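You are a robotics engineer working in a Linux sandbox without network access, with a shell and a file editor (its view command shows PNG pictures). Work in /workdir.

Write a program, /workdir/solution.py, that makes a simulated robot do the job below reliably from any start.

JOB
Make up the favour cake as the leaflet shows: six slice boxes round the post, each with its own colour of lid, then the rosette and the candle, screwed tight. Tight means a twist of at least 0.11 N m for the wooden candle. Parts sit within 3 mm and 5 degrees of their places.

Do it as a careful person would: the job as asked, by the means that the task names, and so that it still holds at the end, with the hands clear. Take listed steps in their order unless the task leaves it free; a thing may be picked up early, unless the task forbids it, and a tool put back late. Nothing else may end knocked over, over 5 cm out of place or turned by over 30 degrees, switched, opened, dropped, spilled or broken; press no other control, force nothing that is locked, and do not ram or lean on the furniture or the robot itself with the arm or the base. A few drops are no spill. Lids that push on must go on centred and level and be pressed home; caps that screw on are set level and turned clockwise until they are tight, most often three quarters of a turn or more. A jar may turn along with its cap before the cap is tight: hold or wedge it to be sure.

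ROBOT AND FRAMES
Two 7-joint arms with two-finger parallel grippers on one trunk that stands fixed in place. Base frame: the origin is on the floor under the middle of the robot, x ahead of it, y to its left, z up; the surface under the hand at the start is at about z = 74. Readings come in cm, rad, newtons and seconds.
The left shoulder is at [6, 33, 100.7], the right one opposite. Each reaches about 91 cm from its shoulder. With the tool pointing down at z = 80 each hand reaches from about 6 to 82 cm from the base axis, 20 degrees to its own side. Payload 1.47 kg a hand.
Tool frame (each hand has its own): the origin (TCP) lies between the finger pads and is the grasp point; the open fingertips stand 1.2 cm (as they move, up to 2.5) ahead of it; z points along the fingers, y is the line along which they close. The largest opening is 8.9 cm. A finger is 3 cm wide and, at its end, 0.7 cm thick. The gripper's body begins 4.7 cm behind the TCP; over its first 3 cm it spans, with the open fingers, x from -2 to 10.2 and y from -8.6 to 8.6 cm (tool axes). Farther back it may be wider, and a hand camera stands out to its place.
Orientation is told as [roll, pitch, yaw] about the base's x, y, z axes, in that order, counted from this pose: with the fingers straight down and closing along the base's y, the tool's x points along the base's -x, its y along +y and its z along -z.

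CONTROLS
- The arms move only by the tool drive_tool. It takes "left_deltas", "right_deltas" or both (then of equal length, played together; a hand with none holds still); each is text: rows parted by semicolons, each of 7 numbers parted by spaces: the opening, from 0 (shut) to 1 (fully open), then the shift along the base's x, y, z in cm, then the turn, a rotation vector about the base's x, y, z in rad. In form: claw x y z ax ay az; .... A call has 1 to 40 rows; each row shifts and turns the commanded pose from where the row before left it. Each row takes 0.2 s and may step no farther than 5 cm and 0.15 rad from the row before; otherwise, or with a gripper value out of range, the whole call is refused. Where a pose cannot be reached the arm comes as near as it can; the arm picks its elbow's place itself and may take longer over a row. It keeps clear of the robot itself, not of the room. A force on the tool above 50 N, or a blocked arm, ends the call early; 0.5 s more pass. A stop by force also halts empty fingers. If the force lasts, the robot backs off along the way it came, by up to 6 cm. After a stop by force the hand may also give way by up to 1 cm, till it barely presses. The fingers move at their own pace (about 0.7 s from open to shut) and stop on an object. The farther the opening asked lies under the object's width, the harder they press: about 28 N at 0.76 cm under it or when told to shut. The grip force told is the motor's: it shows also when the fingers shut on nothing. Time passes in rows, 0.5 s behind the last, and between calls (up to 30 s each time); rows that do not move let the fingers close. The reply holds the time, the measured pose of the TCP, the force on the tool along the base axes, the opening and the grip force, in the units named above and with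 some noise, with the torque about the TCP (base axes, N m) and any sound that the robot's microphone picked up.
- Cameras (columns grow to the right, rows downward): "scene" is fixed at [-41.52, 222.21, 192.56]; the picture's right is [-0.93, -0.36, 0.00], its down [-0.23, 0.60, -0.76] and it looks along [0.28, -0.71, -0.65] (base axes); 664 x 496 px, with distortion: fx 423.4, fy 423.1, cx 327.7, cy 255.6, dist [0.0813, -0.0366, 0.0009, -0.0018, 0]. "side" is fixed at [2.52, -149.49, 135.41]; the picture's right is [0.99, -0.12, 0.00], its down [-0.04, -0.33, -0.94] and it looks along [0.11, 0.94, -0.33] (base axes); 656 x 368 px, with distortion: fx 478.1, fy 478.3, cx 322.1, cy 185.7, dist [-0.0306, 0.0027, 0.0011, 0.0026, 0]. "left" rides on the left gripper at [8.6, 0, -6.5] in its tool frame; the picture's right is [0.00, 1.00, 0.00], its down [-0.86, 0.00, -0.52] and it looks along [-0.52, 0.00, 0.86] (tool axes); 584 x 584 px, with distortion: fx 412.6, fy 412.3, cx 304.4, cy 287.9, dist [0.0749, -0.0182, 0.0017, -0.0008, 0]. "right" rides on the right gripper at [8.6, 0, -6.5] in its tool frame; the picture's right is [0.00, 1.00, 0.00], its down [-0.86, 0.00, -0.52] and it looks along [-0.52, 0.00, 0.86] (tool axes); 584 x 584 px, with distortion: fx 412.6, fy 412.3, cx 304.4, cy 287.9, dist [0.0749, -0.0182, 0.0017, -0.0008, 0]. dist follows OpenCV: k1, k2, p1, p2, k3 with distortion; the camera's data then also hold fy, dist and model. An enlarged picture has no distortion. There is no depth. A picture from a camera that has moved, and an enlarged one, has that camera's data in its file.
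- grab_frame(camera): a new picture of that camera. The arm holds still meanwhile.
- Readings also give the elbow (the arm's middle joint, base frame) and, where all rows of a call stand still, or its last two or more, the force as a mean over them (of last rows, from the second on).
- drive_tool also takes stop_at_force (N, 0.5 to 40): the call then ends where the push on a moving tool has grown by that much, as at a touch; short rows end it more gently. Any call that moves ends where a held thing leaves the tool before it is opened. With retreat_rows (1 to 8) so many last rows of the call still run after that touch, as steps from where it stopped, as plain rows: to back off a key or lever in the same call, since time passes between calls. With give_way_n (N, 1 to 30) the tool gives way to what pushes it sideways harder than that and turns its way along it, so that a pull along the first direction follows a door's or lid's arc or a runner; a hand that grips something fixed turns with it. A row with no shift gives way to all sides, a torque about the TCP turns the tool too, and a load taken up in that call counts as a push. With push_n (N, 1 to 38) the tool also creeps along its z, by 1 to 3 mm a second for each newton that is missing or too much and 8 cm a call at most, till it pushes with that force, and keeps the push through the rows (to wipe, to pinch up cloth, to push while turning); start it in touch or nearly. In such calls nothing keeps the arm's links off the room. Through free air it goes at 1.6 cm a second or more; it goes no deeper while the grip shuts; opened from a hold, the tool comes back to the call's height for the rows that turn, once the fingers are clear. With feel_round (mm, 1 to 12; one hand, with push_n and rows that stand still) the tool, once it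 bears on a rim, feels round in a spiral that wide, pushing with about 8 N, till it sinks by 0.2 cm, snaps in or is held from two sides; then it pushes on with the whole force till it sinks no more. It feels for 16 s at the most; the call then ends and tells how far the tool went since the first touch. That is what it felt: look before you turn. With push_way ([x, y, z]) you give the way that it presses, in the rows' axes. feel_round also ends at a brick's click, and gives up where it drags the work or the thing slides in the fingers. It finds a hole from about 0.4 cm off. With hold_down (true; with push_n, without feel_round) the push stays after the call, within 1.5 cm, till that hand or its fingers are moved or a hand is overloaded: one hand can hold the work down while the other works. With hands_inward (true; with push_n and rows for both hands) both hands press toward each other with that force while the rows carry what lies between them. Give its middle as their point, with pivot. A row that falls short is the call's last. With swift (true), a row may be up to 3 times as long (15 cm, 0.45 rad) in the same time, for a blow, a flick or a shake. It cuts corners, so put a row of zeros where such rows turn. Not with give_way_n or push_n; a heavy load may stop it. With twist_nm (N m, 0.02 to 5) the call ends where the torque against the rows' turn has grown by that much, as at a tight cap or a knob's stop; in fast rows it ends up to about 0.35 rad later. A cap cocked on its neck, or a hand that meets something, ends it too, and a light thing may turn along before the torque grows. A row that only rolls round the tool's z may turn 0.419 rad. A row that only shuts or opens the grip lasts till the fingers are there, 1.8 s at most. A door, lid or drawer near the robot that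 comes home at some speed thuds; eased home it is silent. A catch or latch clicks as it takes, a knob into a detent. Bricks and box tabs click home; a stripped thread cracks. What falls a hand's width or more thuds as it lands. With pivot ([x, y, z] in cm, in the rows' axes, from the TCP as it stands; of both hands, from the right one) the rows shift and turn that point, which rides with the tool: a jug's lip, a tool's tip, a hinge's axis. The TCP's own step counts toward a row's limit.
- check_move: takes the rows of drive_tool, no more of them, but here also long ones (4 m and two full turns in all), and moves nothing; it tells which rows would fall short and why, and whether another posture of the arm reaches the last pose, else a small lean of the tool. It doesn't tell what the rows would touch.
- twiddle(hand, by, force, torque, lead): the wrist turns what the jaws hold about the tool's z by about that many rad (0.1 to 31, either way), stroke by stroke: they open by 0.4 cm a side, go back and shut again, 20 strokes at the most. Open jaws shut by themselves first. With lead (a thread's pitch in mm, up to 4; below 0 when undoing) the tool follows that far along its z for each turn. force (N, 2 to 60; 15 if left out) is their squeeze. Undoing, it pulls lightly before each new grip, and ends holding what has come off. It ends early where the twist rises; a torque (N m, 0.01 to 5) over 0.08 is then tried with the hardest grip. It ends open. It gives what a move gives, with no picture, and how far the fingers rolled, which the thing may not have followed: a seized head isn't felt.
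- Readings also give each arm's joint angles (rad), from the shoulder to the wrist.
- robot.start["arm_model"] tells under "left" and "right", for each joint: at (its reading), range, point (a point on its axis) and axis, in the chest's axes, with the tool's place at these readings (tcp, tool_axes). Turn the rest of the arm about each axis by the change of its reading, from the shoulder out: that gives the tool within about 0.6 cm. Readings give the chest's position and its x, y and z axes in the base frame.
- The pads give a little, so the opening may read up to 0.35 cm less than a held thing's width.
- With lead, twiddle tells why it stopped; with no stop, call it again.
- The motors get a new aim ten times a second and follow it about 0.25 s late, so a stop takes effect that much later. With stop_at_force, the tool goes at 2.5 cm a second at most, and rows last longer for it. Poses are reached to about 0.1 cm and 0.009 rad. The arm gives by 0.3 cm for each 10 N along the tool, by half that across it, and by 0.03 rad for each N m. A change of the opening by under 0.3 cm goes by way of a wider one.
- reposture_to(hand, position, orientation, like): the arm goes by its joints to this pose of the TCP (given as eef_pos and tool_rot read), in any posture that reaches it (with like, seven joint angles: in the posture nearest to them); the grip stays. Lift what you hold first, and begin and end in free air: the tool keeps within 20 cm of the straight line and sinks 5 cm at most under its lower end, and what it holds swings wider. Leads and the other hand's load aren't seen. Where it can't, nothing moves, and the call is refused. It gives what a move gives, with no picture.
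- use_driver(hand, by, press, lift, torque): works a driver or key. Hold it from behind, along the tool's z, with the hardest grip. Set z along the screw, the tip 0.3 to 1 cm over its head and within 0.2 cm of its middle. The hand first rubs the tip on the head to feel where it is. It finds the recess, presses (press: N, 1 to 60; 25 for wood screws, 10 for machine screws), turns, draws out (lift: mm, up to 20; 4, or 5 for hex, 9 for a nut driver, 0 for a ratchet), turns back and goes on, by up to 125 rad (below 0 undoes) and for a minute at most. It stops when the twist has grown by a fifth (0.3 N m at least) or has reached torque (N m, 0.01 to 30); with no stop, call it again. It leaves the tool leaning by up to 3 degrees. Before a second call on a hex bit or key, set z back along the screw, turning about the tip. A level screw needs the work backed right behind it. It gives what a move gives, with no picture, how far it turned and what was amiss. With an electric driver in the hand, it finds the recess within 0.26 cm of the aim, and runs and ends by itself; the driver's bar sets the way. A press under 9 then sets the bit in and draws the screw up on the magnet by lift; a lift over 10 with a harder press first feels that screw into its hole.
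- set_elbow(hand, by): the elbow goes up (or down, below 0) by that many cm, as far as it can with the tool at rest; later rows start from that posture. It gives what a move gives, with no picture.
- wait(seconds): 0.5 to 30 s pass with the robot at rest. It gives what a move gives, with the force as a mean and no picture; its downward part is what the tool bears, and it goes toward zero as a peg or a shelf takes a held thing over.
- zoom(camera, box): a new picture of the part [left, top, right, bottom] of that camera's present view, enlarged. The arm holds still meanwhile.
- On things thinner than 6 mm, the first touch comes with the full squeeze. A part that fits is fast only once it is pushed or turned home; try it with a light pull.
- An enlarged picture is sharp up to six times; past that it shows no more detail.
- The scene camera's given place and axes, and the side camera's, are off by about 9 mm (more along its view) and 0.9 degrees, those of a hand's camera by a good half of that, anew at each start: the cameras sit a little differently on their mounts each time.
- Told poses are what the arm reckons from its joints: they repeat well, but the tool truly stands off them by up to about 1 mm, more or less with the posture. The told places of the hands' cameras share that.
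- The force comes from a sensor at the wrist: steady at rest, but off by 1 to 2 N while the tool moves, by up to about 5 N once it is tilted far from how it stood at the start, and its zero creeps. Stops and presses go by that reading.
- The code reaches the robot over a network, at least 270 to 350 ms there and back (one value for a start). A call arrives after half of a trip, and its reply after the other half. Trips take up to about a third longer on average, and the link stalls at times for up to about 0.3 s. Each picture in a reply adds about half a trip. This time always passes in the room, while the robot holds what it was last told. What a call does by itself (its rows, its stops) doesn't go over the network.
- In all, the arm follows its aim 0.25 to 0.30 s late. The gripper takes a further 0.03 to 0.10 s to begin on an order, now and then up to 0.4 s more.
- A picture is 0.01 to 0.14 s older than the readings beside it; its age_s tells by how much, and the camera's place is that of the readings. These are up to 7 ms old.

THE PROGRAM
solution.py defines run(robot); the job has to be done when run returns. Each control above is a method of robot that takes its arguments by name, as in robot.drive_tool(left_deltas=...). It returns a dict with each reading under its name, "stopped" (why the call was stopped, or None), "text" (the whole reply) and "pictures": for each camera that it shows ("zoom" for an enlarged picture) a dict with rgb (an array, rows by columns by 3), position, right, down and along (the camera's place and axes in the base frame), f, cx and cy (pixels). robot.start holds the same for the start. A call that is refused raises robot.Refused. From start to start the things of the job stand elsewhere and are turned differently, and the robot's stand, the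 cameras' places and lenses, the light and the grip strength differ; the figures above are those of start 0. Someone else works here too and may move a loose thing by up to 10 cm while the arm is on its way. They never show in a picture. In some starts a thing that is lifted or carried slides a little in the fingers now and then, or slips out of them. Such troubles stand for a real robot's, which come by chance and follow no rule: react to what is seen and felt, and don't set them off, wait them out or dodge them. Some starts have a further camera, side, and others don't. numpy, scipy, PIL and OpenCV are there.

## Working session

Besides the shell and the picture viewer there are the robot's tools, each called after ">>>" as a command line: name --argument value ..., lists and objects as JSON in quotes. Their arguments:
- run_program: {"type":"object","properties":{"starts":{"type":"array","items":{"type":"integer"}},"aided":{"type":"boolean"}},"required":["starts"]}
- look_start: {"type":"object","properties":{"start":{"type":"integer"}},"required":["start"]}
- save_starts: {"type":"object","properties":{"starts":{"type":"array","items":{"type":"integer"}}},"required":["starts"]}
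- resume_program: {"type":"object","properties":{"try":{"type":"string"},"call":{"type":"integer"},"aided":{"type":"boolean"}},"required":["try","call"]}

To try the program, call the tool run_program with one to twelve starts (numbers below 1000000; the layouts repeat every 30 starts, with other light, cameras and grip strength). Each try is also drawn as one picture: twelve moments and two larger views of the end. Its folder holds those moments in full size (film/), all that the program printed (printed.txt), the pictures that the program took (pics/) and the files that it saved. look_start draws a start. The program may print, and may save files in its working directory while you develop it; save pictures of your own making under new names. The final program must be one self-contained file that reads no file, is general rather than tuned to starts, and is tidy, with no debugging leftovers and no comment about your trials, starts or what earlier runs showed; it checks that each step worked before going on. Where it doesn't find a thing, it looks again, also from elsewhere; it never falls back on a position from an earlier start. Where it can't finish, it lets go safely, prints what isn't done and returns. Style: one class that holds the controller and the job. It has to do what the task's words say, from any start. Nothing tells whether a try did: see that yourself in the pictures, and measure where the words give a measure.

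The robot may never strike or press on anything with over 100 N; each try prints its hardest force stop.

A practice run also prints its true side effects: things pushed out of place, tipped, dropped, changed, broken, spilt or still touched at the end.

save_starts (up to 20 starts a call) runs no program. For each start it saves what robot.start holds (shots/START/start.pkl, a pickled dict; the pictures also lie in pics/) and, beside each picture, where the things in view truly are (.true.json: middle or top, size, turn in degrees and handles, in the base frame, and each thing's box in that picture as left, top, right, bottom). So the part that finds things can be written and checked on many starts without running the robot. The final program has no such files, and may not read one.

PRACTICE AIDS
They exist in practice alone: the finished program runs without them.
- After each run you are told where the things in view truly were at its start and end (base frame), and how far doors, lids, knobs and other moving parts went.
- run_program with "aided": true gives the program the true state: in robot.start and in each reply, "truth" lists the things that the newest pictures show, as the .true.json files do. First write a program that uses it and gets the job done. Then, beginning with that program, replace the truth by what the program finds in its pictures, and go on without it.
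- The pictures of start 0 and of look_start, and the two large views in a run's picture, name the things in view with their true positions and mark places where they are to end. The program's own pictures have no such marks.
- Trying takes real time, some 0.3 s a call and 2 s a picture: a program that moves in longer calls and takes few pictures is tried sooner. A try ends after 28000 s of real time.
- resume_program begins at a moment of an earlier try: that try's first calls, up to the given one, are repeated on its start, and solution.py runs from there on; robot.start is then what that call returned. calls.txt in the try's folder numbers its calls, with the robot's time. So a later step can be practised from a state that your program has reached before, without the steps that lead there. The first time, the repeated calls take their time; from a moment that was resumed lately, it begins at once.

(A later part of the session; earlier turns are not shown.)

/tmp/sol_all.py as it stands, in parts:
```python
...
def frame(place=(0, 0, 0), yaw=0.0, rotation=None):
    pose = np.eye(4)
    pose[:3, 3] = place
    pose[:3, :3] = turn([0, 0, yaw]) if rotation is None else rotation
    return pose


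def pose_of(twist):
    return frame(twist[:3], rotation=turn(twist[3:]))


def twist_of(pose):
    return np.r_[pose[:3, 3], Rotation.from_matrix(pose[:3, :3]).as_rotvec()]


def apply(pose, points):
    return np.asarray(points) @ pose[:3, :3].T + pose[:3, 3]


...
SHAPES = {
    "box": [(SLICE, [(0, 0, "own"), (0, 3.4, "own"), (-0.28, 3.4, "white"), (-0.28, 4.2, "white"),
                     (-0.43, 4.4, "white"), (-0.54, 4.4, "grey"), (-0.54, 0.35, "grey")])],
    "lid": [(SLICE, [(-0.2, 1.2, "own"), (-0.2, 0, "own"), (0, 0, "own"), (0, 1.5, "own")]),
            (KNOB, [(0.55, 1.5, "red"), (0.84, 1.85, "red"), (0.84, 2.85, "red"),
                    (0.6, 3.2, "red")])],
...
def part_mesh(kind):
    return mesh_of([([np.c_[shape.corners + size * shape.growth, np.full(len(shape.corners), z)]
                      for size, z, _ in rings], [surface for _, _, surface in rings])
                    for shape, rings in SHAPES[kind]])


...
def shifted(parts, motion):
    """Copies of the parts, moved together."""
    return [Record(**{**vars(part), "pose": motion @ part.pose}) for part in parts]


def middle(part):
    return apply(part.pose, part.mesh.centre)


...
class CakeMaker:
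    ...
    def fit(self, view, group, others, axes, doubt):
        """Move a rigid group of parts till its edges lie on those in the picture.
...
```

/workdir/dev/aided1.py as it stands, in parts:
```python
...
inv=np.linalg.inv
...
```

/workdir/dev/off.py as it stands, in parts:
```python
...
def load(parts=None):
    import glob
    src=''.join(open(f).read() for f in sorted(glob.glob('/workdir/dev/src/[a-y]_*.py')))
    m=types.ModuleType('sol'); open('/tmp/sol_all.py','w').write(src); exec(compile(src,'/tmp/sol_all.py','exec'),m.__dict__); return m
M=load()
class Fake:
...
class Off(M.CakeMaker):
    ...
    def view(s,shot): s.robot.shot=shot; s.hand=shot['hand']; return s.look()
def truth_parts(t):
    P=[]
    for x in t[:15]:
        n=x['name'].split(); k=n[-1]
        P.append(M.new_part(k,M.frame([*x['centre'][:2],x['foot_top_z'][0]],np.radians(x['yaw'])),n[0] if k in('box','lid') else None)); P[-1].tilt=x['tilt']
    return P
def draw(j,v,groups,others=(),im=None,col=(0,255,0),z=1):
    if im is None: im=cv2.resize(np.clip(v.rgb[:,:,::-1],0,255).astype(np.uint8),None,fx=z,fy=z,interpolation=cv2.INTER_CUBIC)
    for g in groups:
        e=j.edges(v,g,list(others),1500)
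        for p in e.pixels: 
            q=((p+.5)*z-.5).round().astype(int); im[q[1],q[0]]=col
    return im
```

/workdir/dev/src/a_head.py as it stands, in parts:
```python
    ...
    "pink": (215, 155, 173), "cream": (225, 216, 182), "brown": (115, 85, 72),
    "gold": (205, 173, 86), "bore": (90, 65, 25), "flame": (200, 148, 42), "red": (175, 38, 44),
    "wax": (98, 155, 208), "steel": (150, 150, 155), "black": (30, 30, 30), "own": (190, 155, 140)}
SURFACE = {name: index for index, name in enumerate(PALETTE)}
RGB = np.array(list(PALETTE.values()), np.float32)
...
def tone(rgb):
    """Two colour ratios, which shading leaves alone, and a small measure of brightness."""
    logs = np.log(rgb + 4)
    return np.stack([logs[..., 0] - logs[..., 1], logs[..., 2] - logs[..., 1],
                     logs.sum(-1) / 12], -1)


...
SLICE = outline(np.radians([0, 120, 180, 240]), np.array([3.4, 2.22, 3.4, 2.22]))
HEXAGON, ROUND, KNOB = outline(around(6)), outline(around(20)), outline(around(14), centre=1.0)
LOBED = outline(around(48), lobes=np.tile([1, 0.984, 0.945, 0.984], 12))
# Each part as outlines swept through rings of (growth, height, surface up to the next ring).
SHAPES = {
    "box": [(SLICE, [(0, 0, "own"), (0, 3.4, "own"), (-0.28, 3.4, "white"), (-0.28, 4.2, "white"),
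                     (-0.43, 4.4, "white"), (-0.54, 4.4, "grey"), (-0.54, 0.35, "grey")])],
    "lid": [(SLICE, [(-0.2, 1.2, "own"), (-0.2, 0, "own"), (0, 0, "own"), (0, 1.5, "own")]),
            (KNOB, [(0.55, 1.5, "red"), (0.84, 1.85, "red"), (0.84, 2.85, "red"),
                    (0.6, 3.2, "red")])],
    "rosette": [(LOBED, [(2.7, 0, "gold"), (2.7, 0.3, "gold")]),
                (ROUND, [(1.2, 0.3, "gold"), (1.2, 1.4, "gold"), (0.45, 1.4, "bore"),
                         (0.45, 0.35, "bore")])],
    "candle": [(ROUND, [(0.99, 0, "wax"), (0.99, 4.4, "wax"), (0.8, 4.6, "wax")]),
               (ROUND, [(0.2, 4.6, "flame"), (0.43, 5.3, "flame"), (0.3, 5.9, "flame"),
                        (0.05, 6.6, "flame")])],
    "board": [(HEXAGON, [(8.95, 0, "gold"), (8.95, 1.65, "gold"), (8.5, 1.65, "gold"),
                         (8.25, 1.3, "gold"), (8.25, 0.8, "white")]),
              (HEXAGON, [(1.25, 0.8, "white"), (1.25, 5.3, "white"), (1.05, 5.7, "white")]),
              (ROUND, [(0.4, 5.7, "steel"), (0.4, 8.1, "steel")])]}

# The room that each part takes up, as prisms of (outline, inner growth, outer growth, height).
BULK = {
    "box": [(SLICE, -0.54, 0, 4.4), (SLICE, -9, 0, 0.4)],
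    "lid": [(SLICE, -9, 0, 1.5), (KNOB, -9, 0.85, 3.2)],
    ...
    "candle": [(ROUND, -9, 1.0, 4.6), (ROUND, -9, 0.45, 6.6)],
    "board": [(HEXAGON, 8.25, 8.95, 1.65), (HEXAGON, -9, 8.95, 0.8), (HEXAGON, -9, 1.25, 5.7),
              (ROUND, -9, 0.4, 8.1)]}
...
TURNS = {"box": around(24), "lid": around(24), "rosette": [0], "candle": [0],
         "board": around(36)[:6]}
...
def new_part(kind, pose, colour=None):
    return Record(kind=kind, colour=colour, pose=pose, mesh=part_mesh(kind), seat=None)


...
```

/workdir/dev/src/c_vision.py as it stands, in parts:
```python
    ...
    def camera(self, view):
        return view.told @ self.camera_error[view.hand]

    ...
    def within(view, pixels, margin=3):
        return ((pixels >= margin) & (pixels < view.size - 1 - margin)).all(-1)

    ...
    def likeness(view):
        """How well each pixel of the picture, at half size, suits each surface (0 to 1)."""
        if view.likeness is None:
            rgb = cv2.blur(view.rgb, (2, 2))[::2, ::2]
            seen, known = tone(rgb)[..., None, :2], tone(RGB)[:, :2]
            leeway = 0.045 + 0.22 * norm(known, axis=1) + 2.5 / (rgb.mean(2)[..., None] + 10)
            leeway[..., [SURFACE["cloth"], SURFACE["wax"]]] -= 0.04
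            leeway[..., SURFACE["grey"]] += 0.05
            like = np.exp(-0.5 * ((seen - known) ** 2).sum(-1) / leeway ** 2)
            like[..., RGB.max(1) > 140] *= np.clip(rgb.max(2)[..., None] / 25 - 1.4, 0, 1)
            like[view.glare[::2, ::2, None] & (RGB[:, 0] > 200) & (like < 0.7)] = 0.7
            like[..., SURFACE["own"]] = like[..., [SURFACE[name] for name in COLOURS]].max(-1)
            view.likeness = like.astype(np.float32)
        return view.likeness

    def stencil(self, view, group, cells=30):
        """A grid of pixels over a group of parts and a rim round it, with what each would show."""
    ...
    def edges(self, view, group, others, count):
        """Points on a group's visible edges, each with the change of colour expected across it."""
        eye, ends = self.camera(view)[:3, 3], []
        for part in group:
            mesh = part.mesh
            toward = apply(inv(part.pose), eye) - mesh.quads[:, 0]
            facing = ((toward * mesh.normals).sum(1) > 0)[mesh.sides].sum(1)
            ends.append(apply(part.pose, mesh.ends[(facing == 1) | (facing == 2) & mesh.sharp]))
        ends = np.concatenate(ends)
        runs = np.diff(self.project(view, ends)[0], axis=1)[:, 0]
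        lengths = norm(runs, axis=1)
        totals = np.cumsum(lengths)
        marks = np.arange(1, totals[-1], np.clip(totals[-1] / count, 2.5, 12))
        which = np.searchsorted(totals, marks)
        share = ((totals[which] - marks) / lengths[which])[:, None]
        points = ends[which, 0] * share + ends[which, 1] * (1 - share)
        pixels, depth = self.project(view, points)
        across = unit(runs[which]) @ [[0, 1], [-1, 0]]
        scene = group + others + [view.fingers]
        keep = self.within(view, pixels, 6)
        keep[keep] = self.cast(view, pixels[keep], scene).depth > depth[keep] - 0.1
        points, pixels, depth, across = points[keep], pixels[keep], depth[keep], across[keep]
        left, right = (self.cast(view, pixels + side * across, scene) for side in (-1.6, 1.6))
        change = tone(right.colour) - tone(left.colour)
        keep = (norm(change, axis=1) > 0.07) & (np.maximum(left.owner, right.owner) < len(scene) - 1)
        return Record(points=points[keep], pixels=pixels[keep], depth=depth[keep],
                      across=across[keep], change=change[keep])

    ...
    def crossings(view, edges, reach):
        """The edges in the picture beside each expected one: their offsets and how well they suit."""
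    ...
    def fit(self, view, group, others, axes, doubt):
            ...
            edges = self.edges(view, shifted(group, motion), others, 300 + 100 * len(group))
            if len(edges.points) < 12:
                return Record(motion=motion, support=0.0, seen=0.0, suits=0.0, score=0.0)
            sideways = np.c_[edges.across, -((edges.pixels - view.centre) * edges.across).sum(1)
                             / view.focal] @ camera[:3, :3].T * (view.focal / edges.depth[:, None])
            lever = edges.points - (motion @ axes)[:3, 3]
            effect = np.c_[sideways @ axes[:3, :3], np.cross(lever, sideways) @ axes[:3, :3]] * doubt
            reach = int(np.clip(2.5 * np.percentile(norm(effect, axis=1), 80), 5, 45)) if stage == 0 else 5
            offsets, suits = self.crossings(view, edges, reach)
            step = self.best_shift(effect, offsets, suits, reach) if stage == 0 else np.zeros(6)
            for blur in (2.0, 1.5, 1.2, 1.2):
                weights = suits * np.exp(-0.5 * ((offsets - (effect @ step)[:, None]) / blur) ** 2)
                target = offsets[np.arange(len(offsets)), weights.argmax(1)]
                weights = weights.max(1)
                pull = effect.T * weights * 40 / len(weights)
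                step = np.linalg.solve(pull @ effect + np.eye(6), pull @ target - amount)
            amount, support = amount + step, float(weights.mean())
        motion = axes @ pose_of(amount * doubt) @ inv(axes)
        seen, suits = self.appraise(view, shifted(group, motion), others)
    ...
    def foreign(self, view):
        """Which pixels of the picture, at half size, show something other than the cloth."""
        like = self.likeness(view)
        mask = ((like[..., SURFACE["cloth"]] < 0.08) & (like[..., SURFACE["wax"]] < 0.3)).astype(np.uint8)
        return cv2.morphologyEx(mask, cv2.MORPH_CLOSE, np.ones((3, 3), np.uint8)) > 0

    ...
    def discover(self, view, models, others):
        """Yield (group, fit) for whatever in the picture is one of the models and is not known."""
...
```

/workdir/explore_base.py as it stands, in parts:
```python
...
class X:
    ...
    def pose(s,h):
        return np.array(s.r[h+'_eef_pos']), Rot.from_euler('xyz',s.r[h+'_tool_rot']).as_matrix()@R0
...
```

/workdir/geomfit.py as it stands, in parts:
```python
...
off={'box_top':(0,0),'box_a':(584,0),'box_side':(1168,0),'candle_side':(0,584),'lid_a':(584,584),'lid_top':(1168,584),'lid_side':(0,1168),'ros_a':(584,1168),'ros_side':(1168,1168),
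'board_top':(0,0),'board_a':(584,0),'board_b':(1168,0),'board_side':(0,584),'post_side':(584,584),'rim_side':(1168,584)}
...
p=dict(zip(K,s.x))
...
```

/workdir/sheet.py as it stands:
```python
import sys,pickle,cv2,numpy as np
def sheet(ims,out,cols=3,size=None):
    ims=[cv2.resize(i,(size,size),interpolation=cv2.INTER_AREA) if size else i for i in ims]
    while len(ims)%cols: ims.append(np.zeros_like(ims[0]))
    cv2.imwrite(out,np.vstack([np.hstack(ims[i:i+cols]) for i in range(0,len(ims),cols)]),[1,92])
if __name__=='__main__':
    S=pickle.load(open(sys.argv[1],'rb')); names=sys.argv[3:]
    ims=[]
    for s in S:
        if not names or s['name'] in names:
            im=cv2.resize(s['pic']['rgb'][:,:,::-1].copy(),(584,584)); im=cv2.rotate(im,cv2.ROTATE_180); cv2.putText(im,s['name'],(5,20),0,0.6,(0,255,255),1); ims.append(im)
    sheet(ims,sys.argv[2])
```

View /workdir/view/a.jpg

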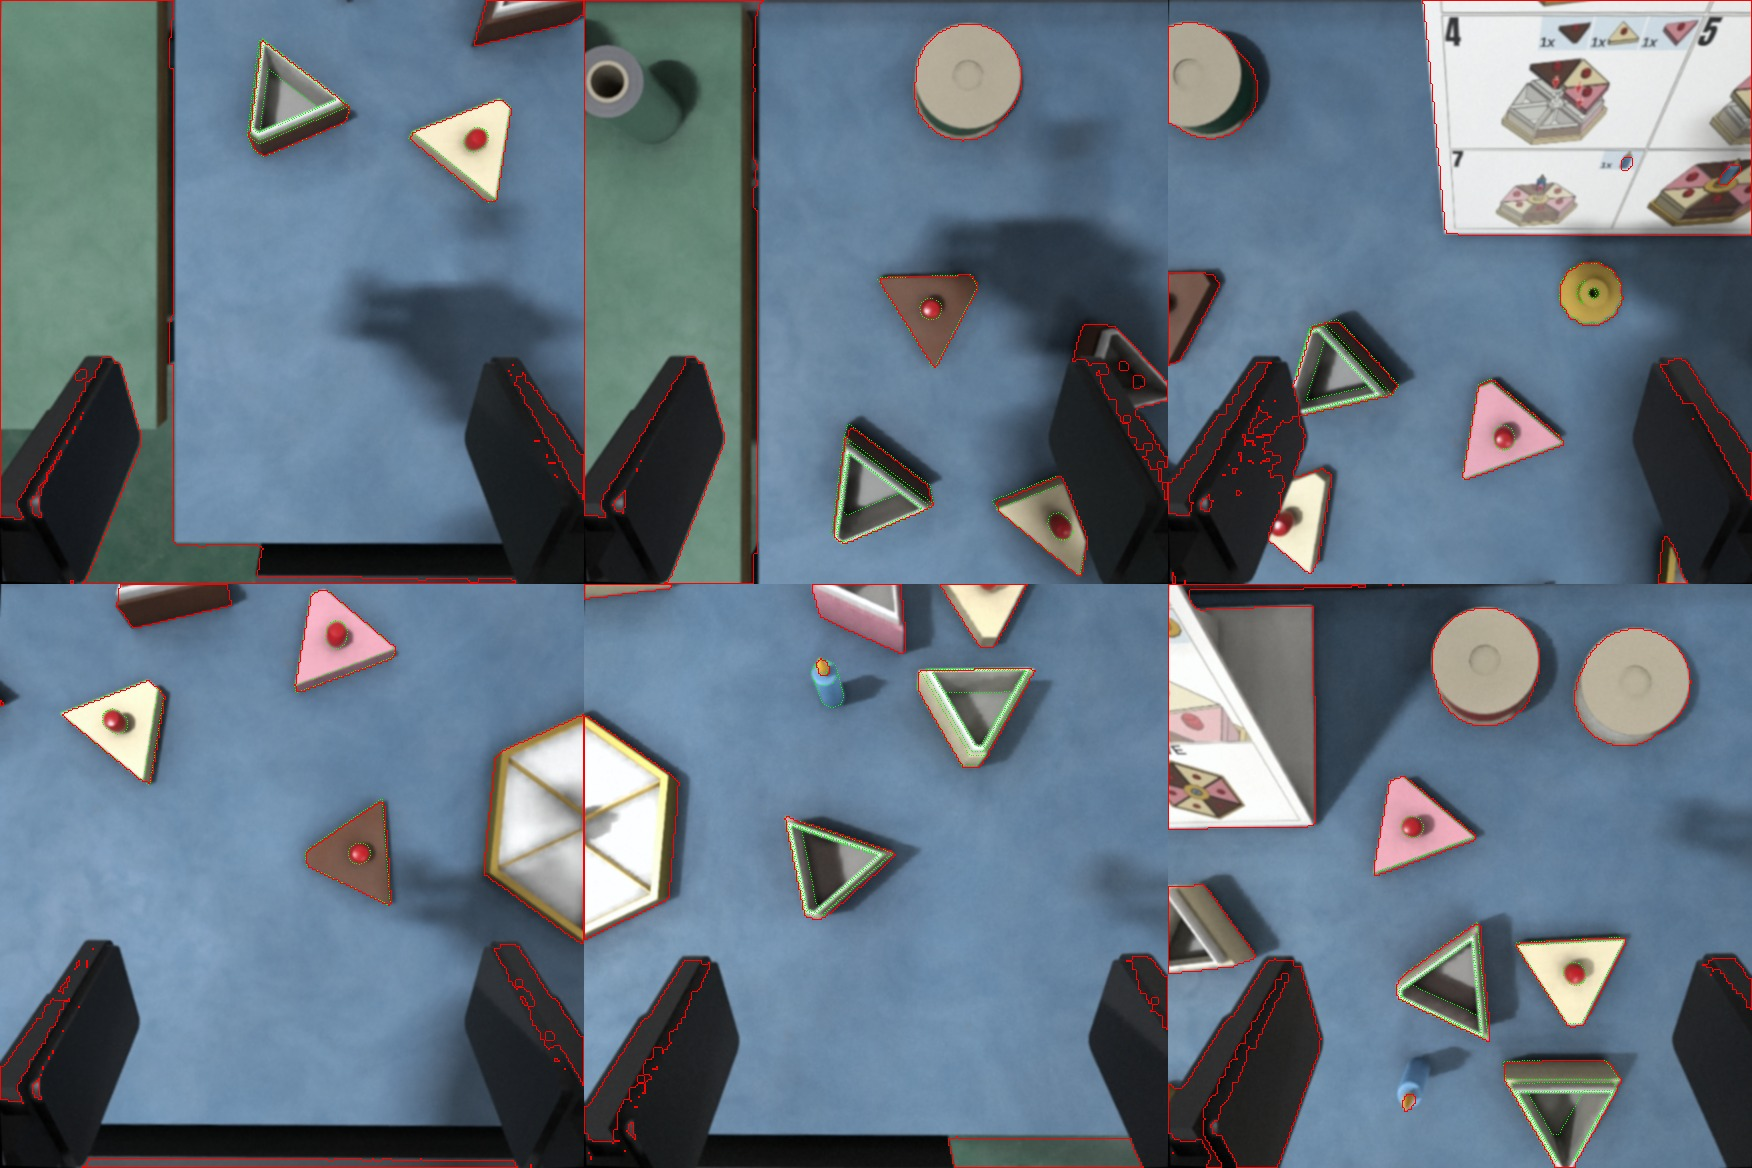

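```bash
cd /workdir; cat > /tmp/t2.py <<'E'
import sys; sys.path.insert(0,'/workdir/dev')
from off import *
import geomfit as g
Z=g.S; p=g.p
j=Off(Fake()); ims=[]
j.camera_error['right']=j.camera_error['left']=M.pose_of(np.array([p[k] for k in('dx','dy','dz','rx','ry','rz')]))
S=pickle.load(open('/workdir/runs/006_start0/shots.pkl','rb')); T=truth_parts(S[0]['truth'])
j.view(S[0]); j.view(S[4])
which={'board':T[0],'box':T[7],'lid':min([t for t in T if t.kind=='lid'],key=lambda t:abs(t.pose[0,3]-42.9)+abs(t.pose[1,3]-8.5)),'ros':T[13],'candle':T[14],'post':T[0],'rim':T[0]}
for n in sys.argv[1:]:
    s=dict(Z[n]); s.setdefault('hand','right'); s['tool']=M.frame((0,0,300)); s['width']=8.9
    v=j.view(s); part=which[n.split('_')[0]]; G=[part]
    for d in ((.3,.3,.1,.01,.01,.2 if n[:3]=='ros' else .02),(.1,.1,.2,.02,.02,.02)):
        f=j.fit(v,G,[],M.frame(M.middle(G[0])),d); G=M.shifted(G,f.motion)
    print(n,M.twist_of(np.linalg.inv(part.pose)@G[0].pose).round(3),'sup %.2f suits %.2f'%(f.support,f.suits))
    ims.append(draw(j,v,[G],col=(255,0,255)))
sheet(ims,'/workdir/view/a.jpg',3)
E
python /tmp/t2.py board_a board_side rim_side box_a box_top lid_side candle_side ros_a board_top
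```

```text
board_a [-0.04  -0.035  0.083  0.001  0.002 -0.004] sup 0.71 suits 0.87
board_side [ 0.045 -0.107  0.017 -0.006 -0.002 -0.006] sup 0.64 suits 0.80
rim_side [-0.127 -0.333  0.103  0.005 -0.003  0.004] sup 0.53 suits 0.89
box_a [ 0.117 -0.099 -0.073 -0.004  0.003  0.003] sup 0.77 suits 0.94
box_top [ 0.048 -0.038 -0.014 -0.001  0.001  0.003] sup 0.71 suits 0.91
lid_side [-0.07  -0.024 -0.1    0.001  0.003  0.011] sup 0.81 suits 0.89
candle_side [-0.158 -0.16   0.131 -0.002 -0.006  0.006] sup 0.59 suits 0.77
ros_a [-0.027 -0.127  0.052 -0.002 -0.    -0.06 ] sup 0.72 suits 0.82
board_top [-0.103 -0.008  0.22  -0.002  0.005 -0.005] sup 0.93 suits 0.86
```

View /workdir/view/a.jpg

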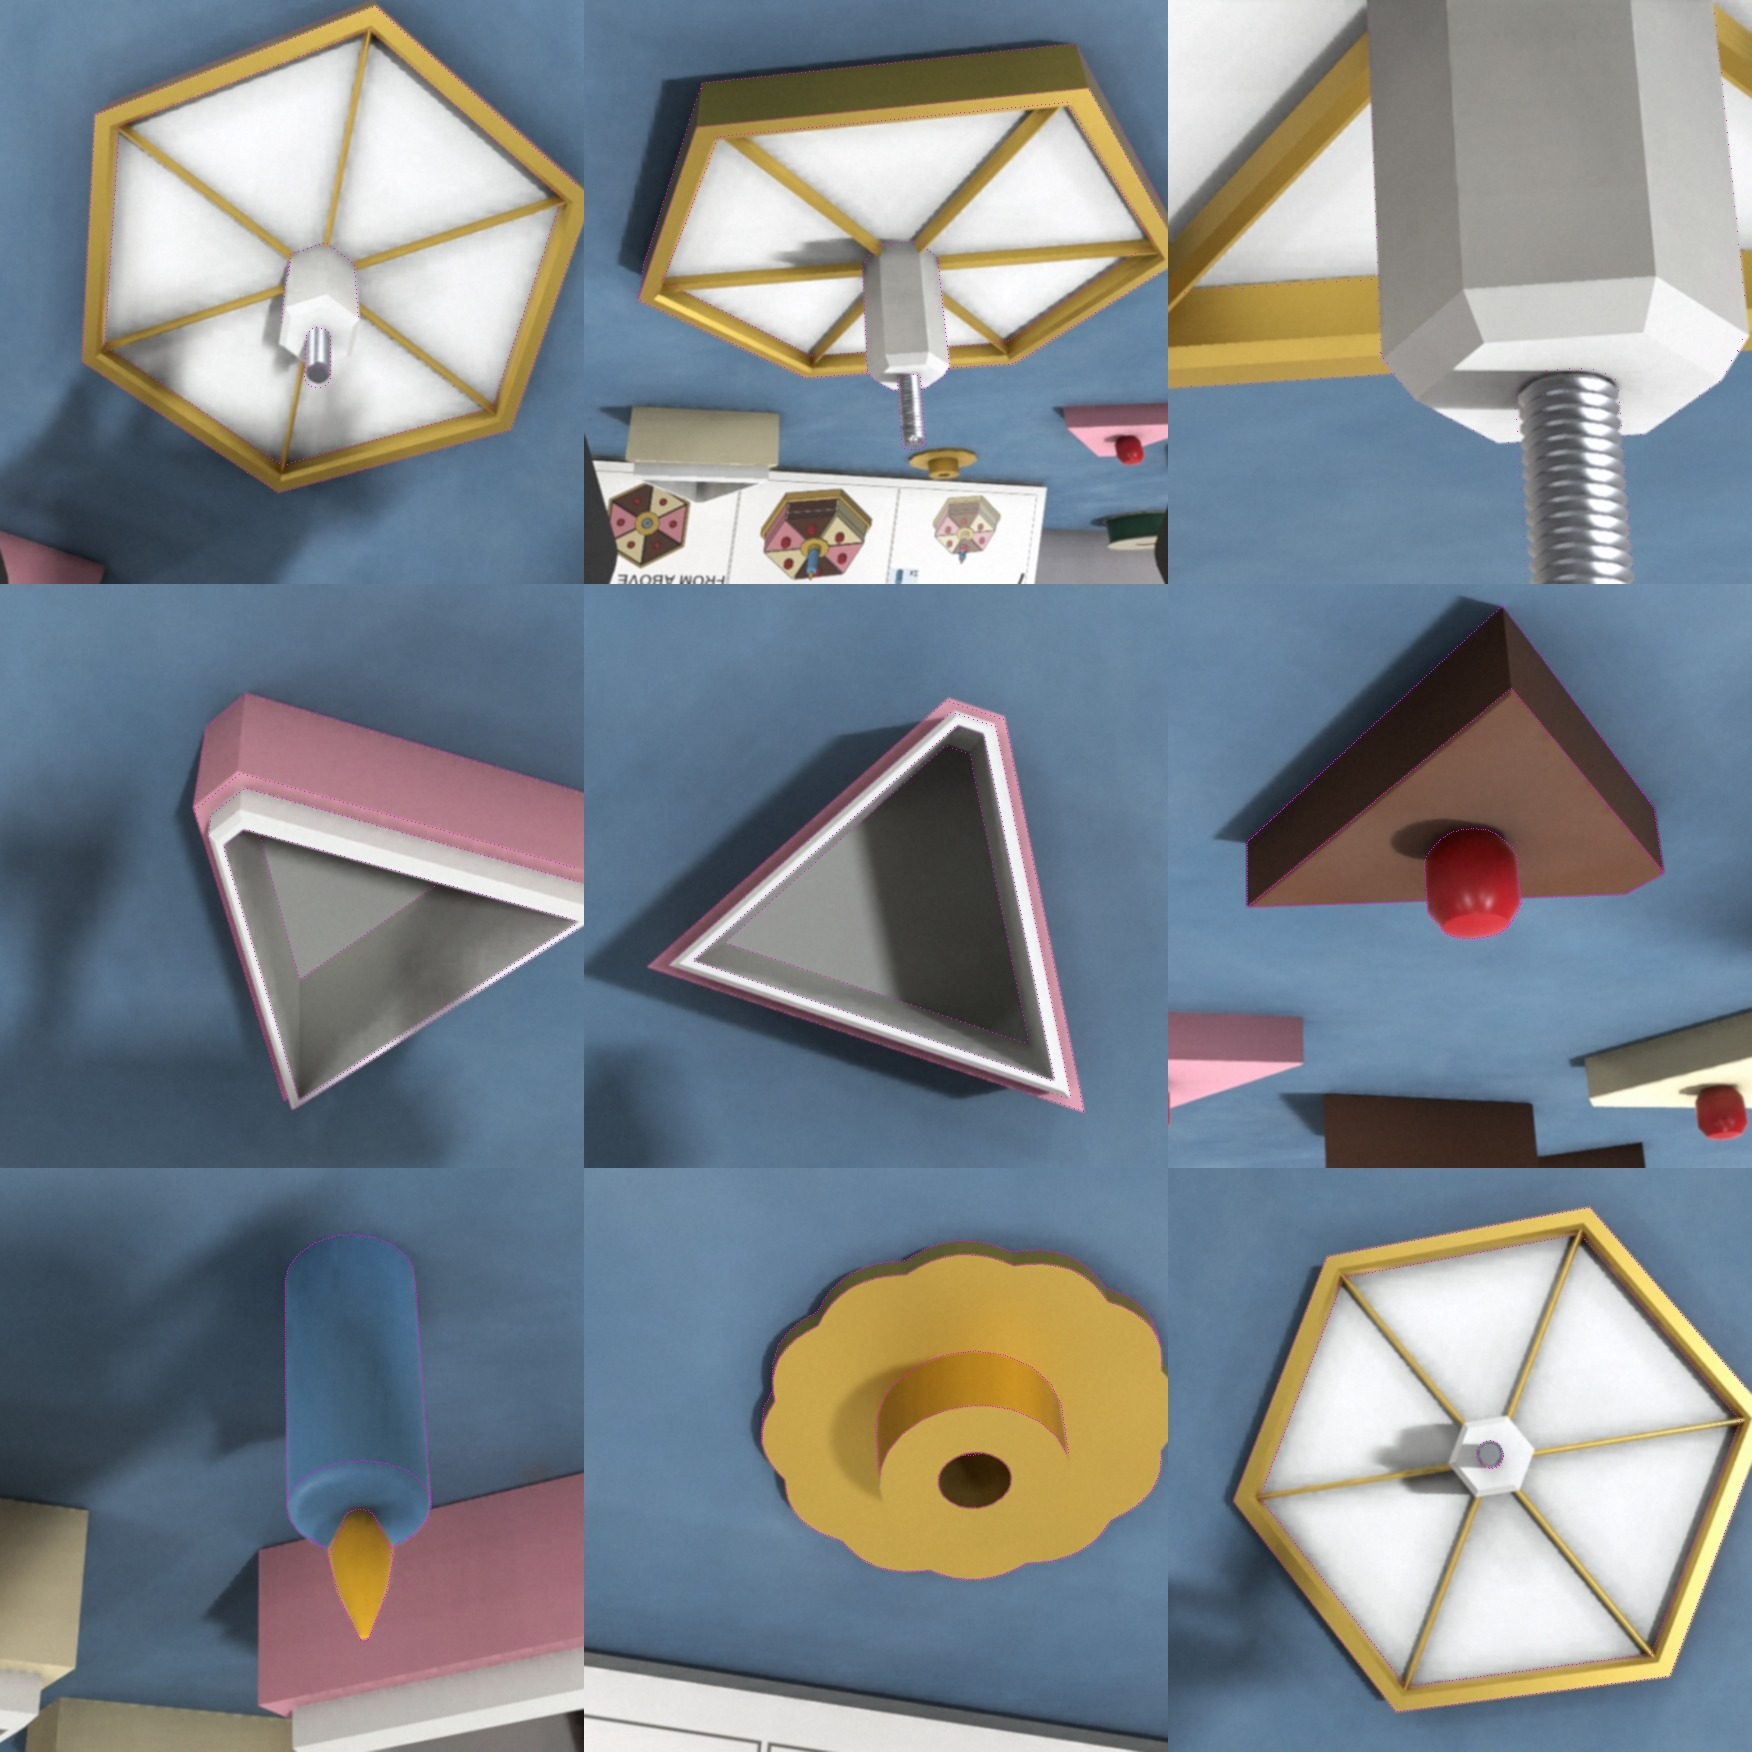

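```bash
cd /workdir; cat > dev/refine.py <<'E'
import sys; sys.path.insert(0,'/workdir/dev')
from off import *
import geomfit as g
Z=g.S; p=g.p
j=Off(Fake())
j.camera_error['right']=M.pose_of(np.array([p[k] for k in('dx','dy','dz','rx','ry','rz')]))
S=pickle.load(open('/workdir/runs/006_start0/shots.pkl','rb')); T=truth_parts(S[0]['truth'])
j.view(S[0]); j.view(S[4])
which={'board':T[0],'box':T[7],'lid':min([t for t in T if t.kind=='lid'],key=lambda t:abs(t.pose[0,3]-42.9)+abs(t.pose[1,3]-8.5)),'ros':T[13],'candle':T[14],'post':T[0],'rim':T[0]}
kind=sys.argv[1]; items=[]
for n,s in Z.items():
    part=which[n.split('_')[0]]
    if part.kind!=kind: continue
    s=dict(s); s.setdefault('hand','right'); s['tool']=M.frame((0,0,300)); s['width']=8.9
    items.append([j.view(s),part,[],n])
for i,s in enumerate(S):
    P=truth_parts(s['truth'])
    if kind=='board' and i in(10,11,12,15,17): items.append([j.view(s),P[0],P[1:],s['name']])
    if kind!='board' and s['name'] in('pre_'+kind,'held_'+kind) and i>12:
        q=min([x for x in P if x.kind==kind],key=lambda x:np.linalg.norm(x.pose[:2,3]-s['tool'][:2,3])); items.append([j.view(s),q,[x for x in P if x is not q and x.kind!='board' and 0],s['name']])
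rings=[(li,ri) for li,(sh,rs) in enumerate(M.SHAPES[kind]) for ri in range(len(rs))]
for it in range(4):
    H=np.zeros((2*len(rings),)*2); b=np.zeros(2*len(rings)); sup=[]; cnt=np.zeros(len(rings)); ok=np.zeros(len(rings))
    for item in items:
        v,part,oth,n=item; part.mesh=M.part_mesh(kind); G=[part]
        for d in ((.4,.4,.3,.01,.01,.2 if kind=='rosette' else .02),(.1,.1,.2,.02,.02,.02))[it>0:]:
            f=j.fit(v,G,oth,M.frame(M.middle(G[0])),d); G=M.shifted(G,f.motion)
        item[1]=part=G[0]; sup.append(round(f.support,2))
        if f.support<.4: continue
        e=j.edges(v,G,oth,900); off,su=j.crossings(v,e,8); w=su*np.exp(-.5*(off/(3 if it<2 else 2))**2); t=off[np.arange(len(off)),w.argmax(1)]; w=w.max(1)
        cam=j.camera(v); sw=np.c_[e.across,-((e.pixels-v.centre)*e.across).sum(1)/v.focal]@cam[:3,:3].T*(v.focal/e.depth[:,None])
        Jp=np.c_[sw,np.cross(e.points-part.pose[:3,3],sw)]; loc=M.apply(np.linalg.inv(part.pose),e.points); swl=sw@part.pose[:3,:3]
        Jg=np.zeros((len(loc),2*len(rings))); best=np.full(len(loc),9.); idx=np.zeros(len(loc),int); nn=np.zeros((len(loc),2))
        for k,(li,ri) in enumerate(rings):
            sh,rs=M.SHAPES[kind][li]; d=loc[:,:2]@sh.normals.T-sh.offsets; dd=np.hypot((d.max(1)-rs[ri][0])*(.2 if sh is M.LOBED else 1),loc[:,2]-rs[ri][1]); m=dd<best; best[m]=dd[m]; idx[m]=k; nn[m]=sh.normals[d.argmax(1)][m]
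        r=np.arange(len(loc)); Jg[r,2*idx]=(nn*swl[:,:2]).sum(1); Jg[r,2*idx+1]=swl[:,2]*(best<.05)
        np.add.at(cnt,idx,1); np.add.at(ok,idx,w)
        A=np.linalg.inv((Jp.T*w)@Jp+np.eye(6)*1); B=(Jg.T*w)@Jp
        H+=(Jg.T*w)@Jg-B@A@B.T; b+=(Jg.T*w)@t-B@A@((Jp.T*w)@t)
    pri=np.full(2*len(rings),2e3)
    for k,(li,ri) in enumerate(rings):
        sz,z,_=M.SHAPES[kind][li][1][ri]
        if z==0: pri[2*k+1]=1e12
        if (kind,sz) in(('board',8.95),('box',0),('lid',0),('rosette',2.7),('candle',.99)): pri[2*k]=1e12
    x=np.linalg.solve(H+np.diag(pri),b)
    for k,(li,ri) in enumerate(rings):
        rs=M.SHAPES[kind][li][1]; rs[ri]=(round(float(rs[ri][0]+x[2*k]),3),round(float(rs[ri][1]+x[2*k+1]),3),rs[ri][2])
    M.part_mesh.cache_clear(); print(sup)
for k,(li,ri) in enumerate(rings): print(M.SHAPES[kind][li][1][ri],int(cnt[k]),'%.2f'%(ok[k]/max(cnt[k],1)))
E
for k in board box lid rosette candle; do echo == $k; python dev/refine.py $k | tail -n +4; done
```

```text
== board
[0.95, 0.73, 0.81, 0.83, 0.72, 0.77, 0.74, 0.75, 0.73, 0.63, 0.66]
(8.95, 0.0, 'gold') 432 0.71
(8.95, 1.686, 'gold') 1385 0.86
(8.431, 1.721, 'gold') 52 0.84
(8.228, 1.371, 'gold') 466 0.93
(8.249, 0.774, 'white') 834 0.91
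(1.272, 0.719, 'white') 228 0.24
(1.262, 5.3, 'white') 137 0.69
(1.039, 5.657, 'white') 62 0.95
(0.39, 5.645, 'steel') 149 0.74
(0.357, 8.04, 'steel') 155 0.68
== box
[0.81, 0.85, 0.86, 0.74, 0.63, 0.87, 0.75, 0.84, 0.74, 0.84, 0.61, 0.92, 0.87]
(-0.0, 0.0, 'own') 845 0.99
(-0.0, 3.324, 'own') 1433 0.67
(-0.311, 3.316, 'white') 1019 0.84
(-0.306, 4.146, 'white') 382 0.93
(-0.405, 4.317, 'white') 458 0.88
(-0.57, 4.319, 'grey') 1423 0.96
(-0.539, 0.234, 'grey') 460 0.53
== lid
[0.81, 0.89, 0.96, 0.93, 0.9, 0.88, 0.88, 0.87, 0.63, 0.88, 0.67, 0.94, 0.69, 0.94, 0.72]
(-0.172, 1.2, 'own') 108 0.88
(-0.2, 0.0, 'own') 0 0.00
(0.0, 0.0, 'own') 1491 0.94
(-0.0, 1.449, 'own') 3336 0.88
(0.588, 1.482, 'red') 81 0.80
(0.778, 1.783, 'red') 285 0.76
(0.838, 2.7, 'red') 311 0.93
(0.604, 3.121, 'red') 219 0.74
== rosette
[0.79, 0.81, 0.78, 0.47, 0.66, 0.58]
(2.7, 0.0, 'gold') 583 0.95
(2.7, 0.295, 'gold') 1103 0.80
(1.182, 0.237, 'gold') 183 0.13
(1.191, 1.396, 'gold') 337 0.34
(0.451, 1.397, 'bore') 237 0.94
(0.46, 0.297, 'bore') 28 0.15
== candle
[0.76, 0.69, 0.75, 0.81]
(0.99, 0.0, 'wax') 363 0.72
(0.99, 4.473, 'wax') 287 0.66
(0.903, 4.591, 'wax') 59 0.59
(0.187, 4.628, 'flame') 62 0.91
(0.447, 5.247, 'flame') 134 0.98
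(0.332, 5.893, 'flame') 99 0.99
(0.066, 6.638, 'flame') 65 0.94
```

```bash
cd /workdir; python - <<'E'
p='dev/src/a_head.py'; s=open(p).read()
a=s.index('SHAPES = {'); b=s.index('# The room that each part')
s=s[:a]+'''SHAPES = {
    "box": [(SLICE, [(0, 0.07, "own"), (0, 3.39, "own"), (-0.31, 3.39, "white"),
                     (-0.31, 4.2, "white"), (-0.41, 4.39, "white"), (-0.57, 4.39, "grey"),
                     (-0.55, 0.3, "grey")])],
    "lid": [(SLICE, [(-0.25, 1.2, "own"), (-0.25, 0.04, "own"), (0, 0.04, "own"),
                     (0, 1.49, "own")]),
            (KNOB, [(0.58, 1.5, "red"), (0.82, 1.85, "red"), (0.84, 2.78, "red"),
                    (0.6, 3.17, "red")])],
    "rosette": [(LOBED, [(2.7, 0, "gold"), (2.7, 0.3, "gold")]),
                (ROUND, [(1.19, 0.3, "ochre"), (1.19, 1.4, "gold"), (0.45, 1.4, "bore"),
                         (0.45, 0.35, "bore")])],
    "candle": [(ROUND, [(0.99, 0, "wax"), (0.99, 4.47, "wax"), (0.88, 4.6, "wax")]),
               (ROUND, [(0.19, 4.6, "ochre"), (0.445, 5.25, "ochre"), (0.33, 5.9, "ochre"),
                        (0.06, 6.6, "ochre")])],
    "board": [(HEXAGON, [(8.95, 0.05, "gold"), (8.95, 1.75, "gold"), (8.45, 1.75, "gold"),
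                         (8.24, 1.42, "gold"), (8.24, 0.82, "white")]),
              (HEXAGON, [(1.26, 0.82, "white"), (1.26, 5.35, "white"), (1.04, 5.7, "white")]),
              (ROUND, [(0.38, 5.7, "steel"), (0.37, 8.1, "steel")])]}

'''+s[b:]
s=s.replace('"flame": (200, 148, 42)','"ochre": (200, 150, 48)').replace("(HEXAGON, 8.25, 8.95, 1.65)","(HEXAGON, 8.24, 8.95, 1.75)")
open(p,'w').write(s)
p='dev/src/c_vision.py'; s=open(p).read()
s=s.replace('''                      across=across[keep], change=change[keep])''','''                      across=across[keep], change=change[keep],
                      trust=np.clip(norm(change[keep], axis=1) / 0.3, 0, 1))''')
s=s.replace('''            offsets, suits = self.crossings(view, edges, reach)
''','''            offsets, suits = self.crossings(view, edges, reach)
            suits *= edges.trust[:, None] / edges.trust.mean()
''')
s=s.replace('''        mask = ((like[..., SURFACE["cloth"]] < 0.08) & (like[..., SURFACE["wax"]] < 0.3)).astype(np.uint8)
''','''        mask = ((like[..., SURFACE["cloth"]] < 0.08) & (like[..., SURFACE["wax"]] < 0.3)).astype(np.uint8)
''')
s=s.replace("like[..., RGB.max(1) > 140] *= np.clip(rgb.max(2)[..., None] / 25 - 1.4, 0, 1)","like[..., RGB.max(1) >= 140] *= np.clip(rgb.max(2)[..., None] / 20 - 1.6, 0, 1)")
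open(p,'w').write(s)
E
cat > /tmp/t3.py <<'E'
import sys; sys.path.insert(0,'/workdir/dev')
from off import *
S=pickle.load(open('/workdir/runs/006_start0/shots.pkl','rb'))
j=Off(Fake())
oc=j.confirm; om=j.match_at
def c(*a):
    g,f=oc(*a); print('      confirm',g[0].kind,g[0].colour,g[0].pose[:2,3].round(1),'sup %.2f suits %.2f seen %.2f'%(f.support,f.suits,f.seen)); return g,f
def m(v,seed,like,g,t):
    r=om(v,seed,like,g,t); print('   match',seed,g[0].kind,'%.2f'%r[0]) if r[0]>.5 else 0; return r
j.confirm=c; j.match_at=m
for i in (5,6):
    v=j.view(S[i]); print(i)
    list(j.discover(v,[([M.new_part(k,M.frame((0,0,74)))],M.TURNS[k]) for k in('box','lid','rosette','candle')],[]))
    for q in truth_parts(S[i]['truth'])[13:]:
        px,su,_=j.stencil(v,shf:=M.shifted([q],M.frame((0,-1.1,0)))); k=j.within(v,px)
        if k.all():
            x,y=px.astype(int).T
            for s in set(su): print(list(M.PALETTE)[s],np.median(v.rgb[y,x][su==s],0),np.median(M.tone(v.rgb[y,x][su==s]),0).round(2),j.likeness(v)[y//2,x//2,s][su==s].mean().round(2))
E
python /tmp/t3.py
```

```text
5
   match [316.  78.] box 0.56
      confirm box cream [ 95.  -43.4] sup 0.22 suits 0.53 seen 0.93
   match [316.  78.] lid 0.56
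      confirm lid brown [ 87.7 -42.1] sup 0.20 suits 0.13 seen 1.00
   match [466.  98.] box 0.57
      confirm box cream [ 92.2 -56.4] sup 0.08 suits 0.50 seen 1.00
   match [466.  98.] lid 0.55
      confirm lid cream [ 92.7 -56.2] sup 0.07 suits 0.55 seen 1.00
   match [  0. 344.] box 0.65
      confirm box cream [ 69.7 -18.3] sup 0.68 suits 0.86 seen 0.64
   match [  0. 344.] lid 0.55
   match [394. 514.] box 0.78
      confirm box cream [ 54.  -49.3] sup 0.62 suits 0.89 seen 0.99
   match [394. 514.] lid 0.53
   match [282. 400.] box 0.73
      confirm box pink [ 64.9 -39.6] sup 0.75 suits 0.74 seen 1.00
   match [246. 242.] lid 0.80
      confirm lid pink [ 78.8 -36.9] sup 0.90 suits 0.85 seen 1.00
   match [404. 388.] box 0.62
      confirm box cream [ 65.  -50.3] sup 0.42 suits 0.45 seen 1.00
   match [404. 388.] lid 0.81
      confirm lid cream [ 64.6 -50.6] sup 0.66 suits 0.86 seen 1.00
   match [136. 230.] box 0.64
      confirm box brown [ 81.4 -25. ] sup 0.13 suits 0.63 seen 1.00
   match [134.  32.] box 0.60
      confirm box cream [ 91.8 -25.7] sup 0.14 suits 0.70 seen 1.00
   match [560. 382.] box 0.51
   match [560. 382.] lid 0.50
   match [98.  0.] box 0.53
   match [126.   0.] box 0.52
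   match [152.   0.] candle 0.52
   match [240. 516.] candle 0.72
      confirm candle None [ 56.9 -37.2] sup 0.57 suits 0.55 seen 1.00
   match [176.   0.] candle 0.51
   match [198.   0.] candle 0.51
   match [220.   0.] candle 0.51
   match [582. 398.] box 0.51
   match [240.   0.] candle 0.52
   match [258.   0.] candle 0.53
   match [142.  58.] box 0.62
      confirm box cream [ 91.1 -24.9] sup 0.15 suits 0.76 seen 1.00
   match [144. 200.] box 0.63
      confirm box brown [ 81.5 -25. ] sup 0.13 suits 0.63 seen 1.00
cloth [ 97.709724 126.68069  150.16635 ] [-0.24  0.19  1.21] 0.79
ochre [146.96062  116.820816  77.596146] [ 0.2  -0.43  1.18] 0.25
wax [ 73.76991 105.10963 133.71347] [-0.34  0.25  1.17] 0.64
6
   match [336. 582.] box 0.56
      confirm box cream [ 52.3 -17.1] sup 0.25 suits 0.57 seen 0.72
   match [382. 348.] box 0.79
      confirm box cream [ 69.9 -18.4] sup 0.58 suits 0.83 seen 1.00
   match [158. 300.] lid 0.57
      confirm lid cream [73.7  1.1] sup 0.15 suits 0.26 seen 1.00
   match [158. 300.] rosette 0.60
      confirm rosette None [73.1  0.8] sup 0.73 suits 0.54 seen 1.00
   match [148. 218.] box 0.58
      confirm box brown [81.7 -0.9] sup 0.14 suits 0.71 seen 1.00
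   match [582. 262.] box 0.55
   match [582. 262.] lid 0.58
      confirm lid pink [ 79.  -37.4] sup 0.93 suits 0.85 seen 0.21
   match [558. 382.] box 0.52
   match [192. 234.] box 0.59
      confirm box cream [81.6 -0.5] sup 0.14 suits 0.72 seen 1.00
   match [582. 400.] box 0.52
   match [582. 220.] box 0.54
   match [582. 220.] lid 0.58
      confirm lid pink [ 79.  -37.4] sup 0.93 suits 0.85 seen 0.21
   match [108. 236.] box 0.52
cloth [109.268585 129.02927  148.06583 ] [-0.15  0.12  1.22] 0.46
ochre [151.45457  118.52743   59.836792] [ 0.19 -0.81  1.16] 0.35
gold [251.07834 250.71112 176.80417] [-0.   -0.32  1.36] 0.62
bore [77.08284  63.027485 22.965342] [ 0.17 -0.91  0.99] 0.27
```

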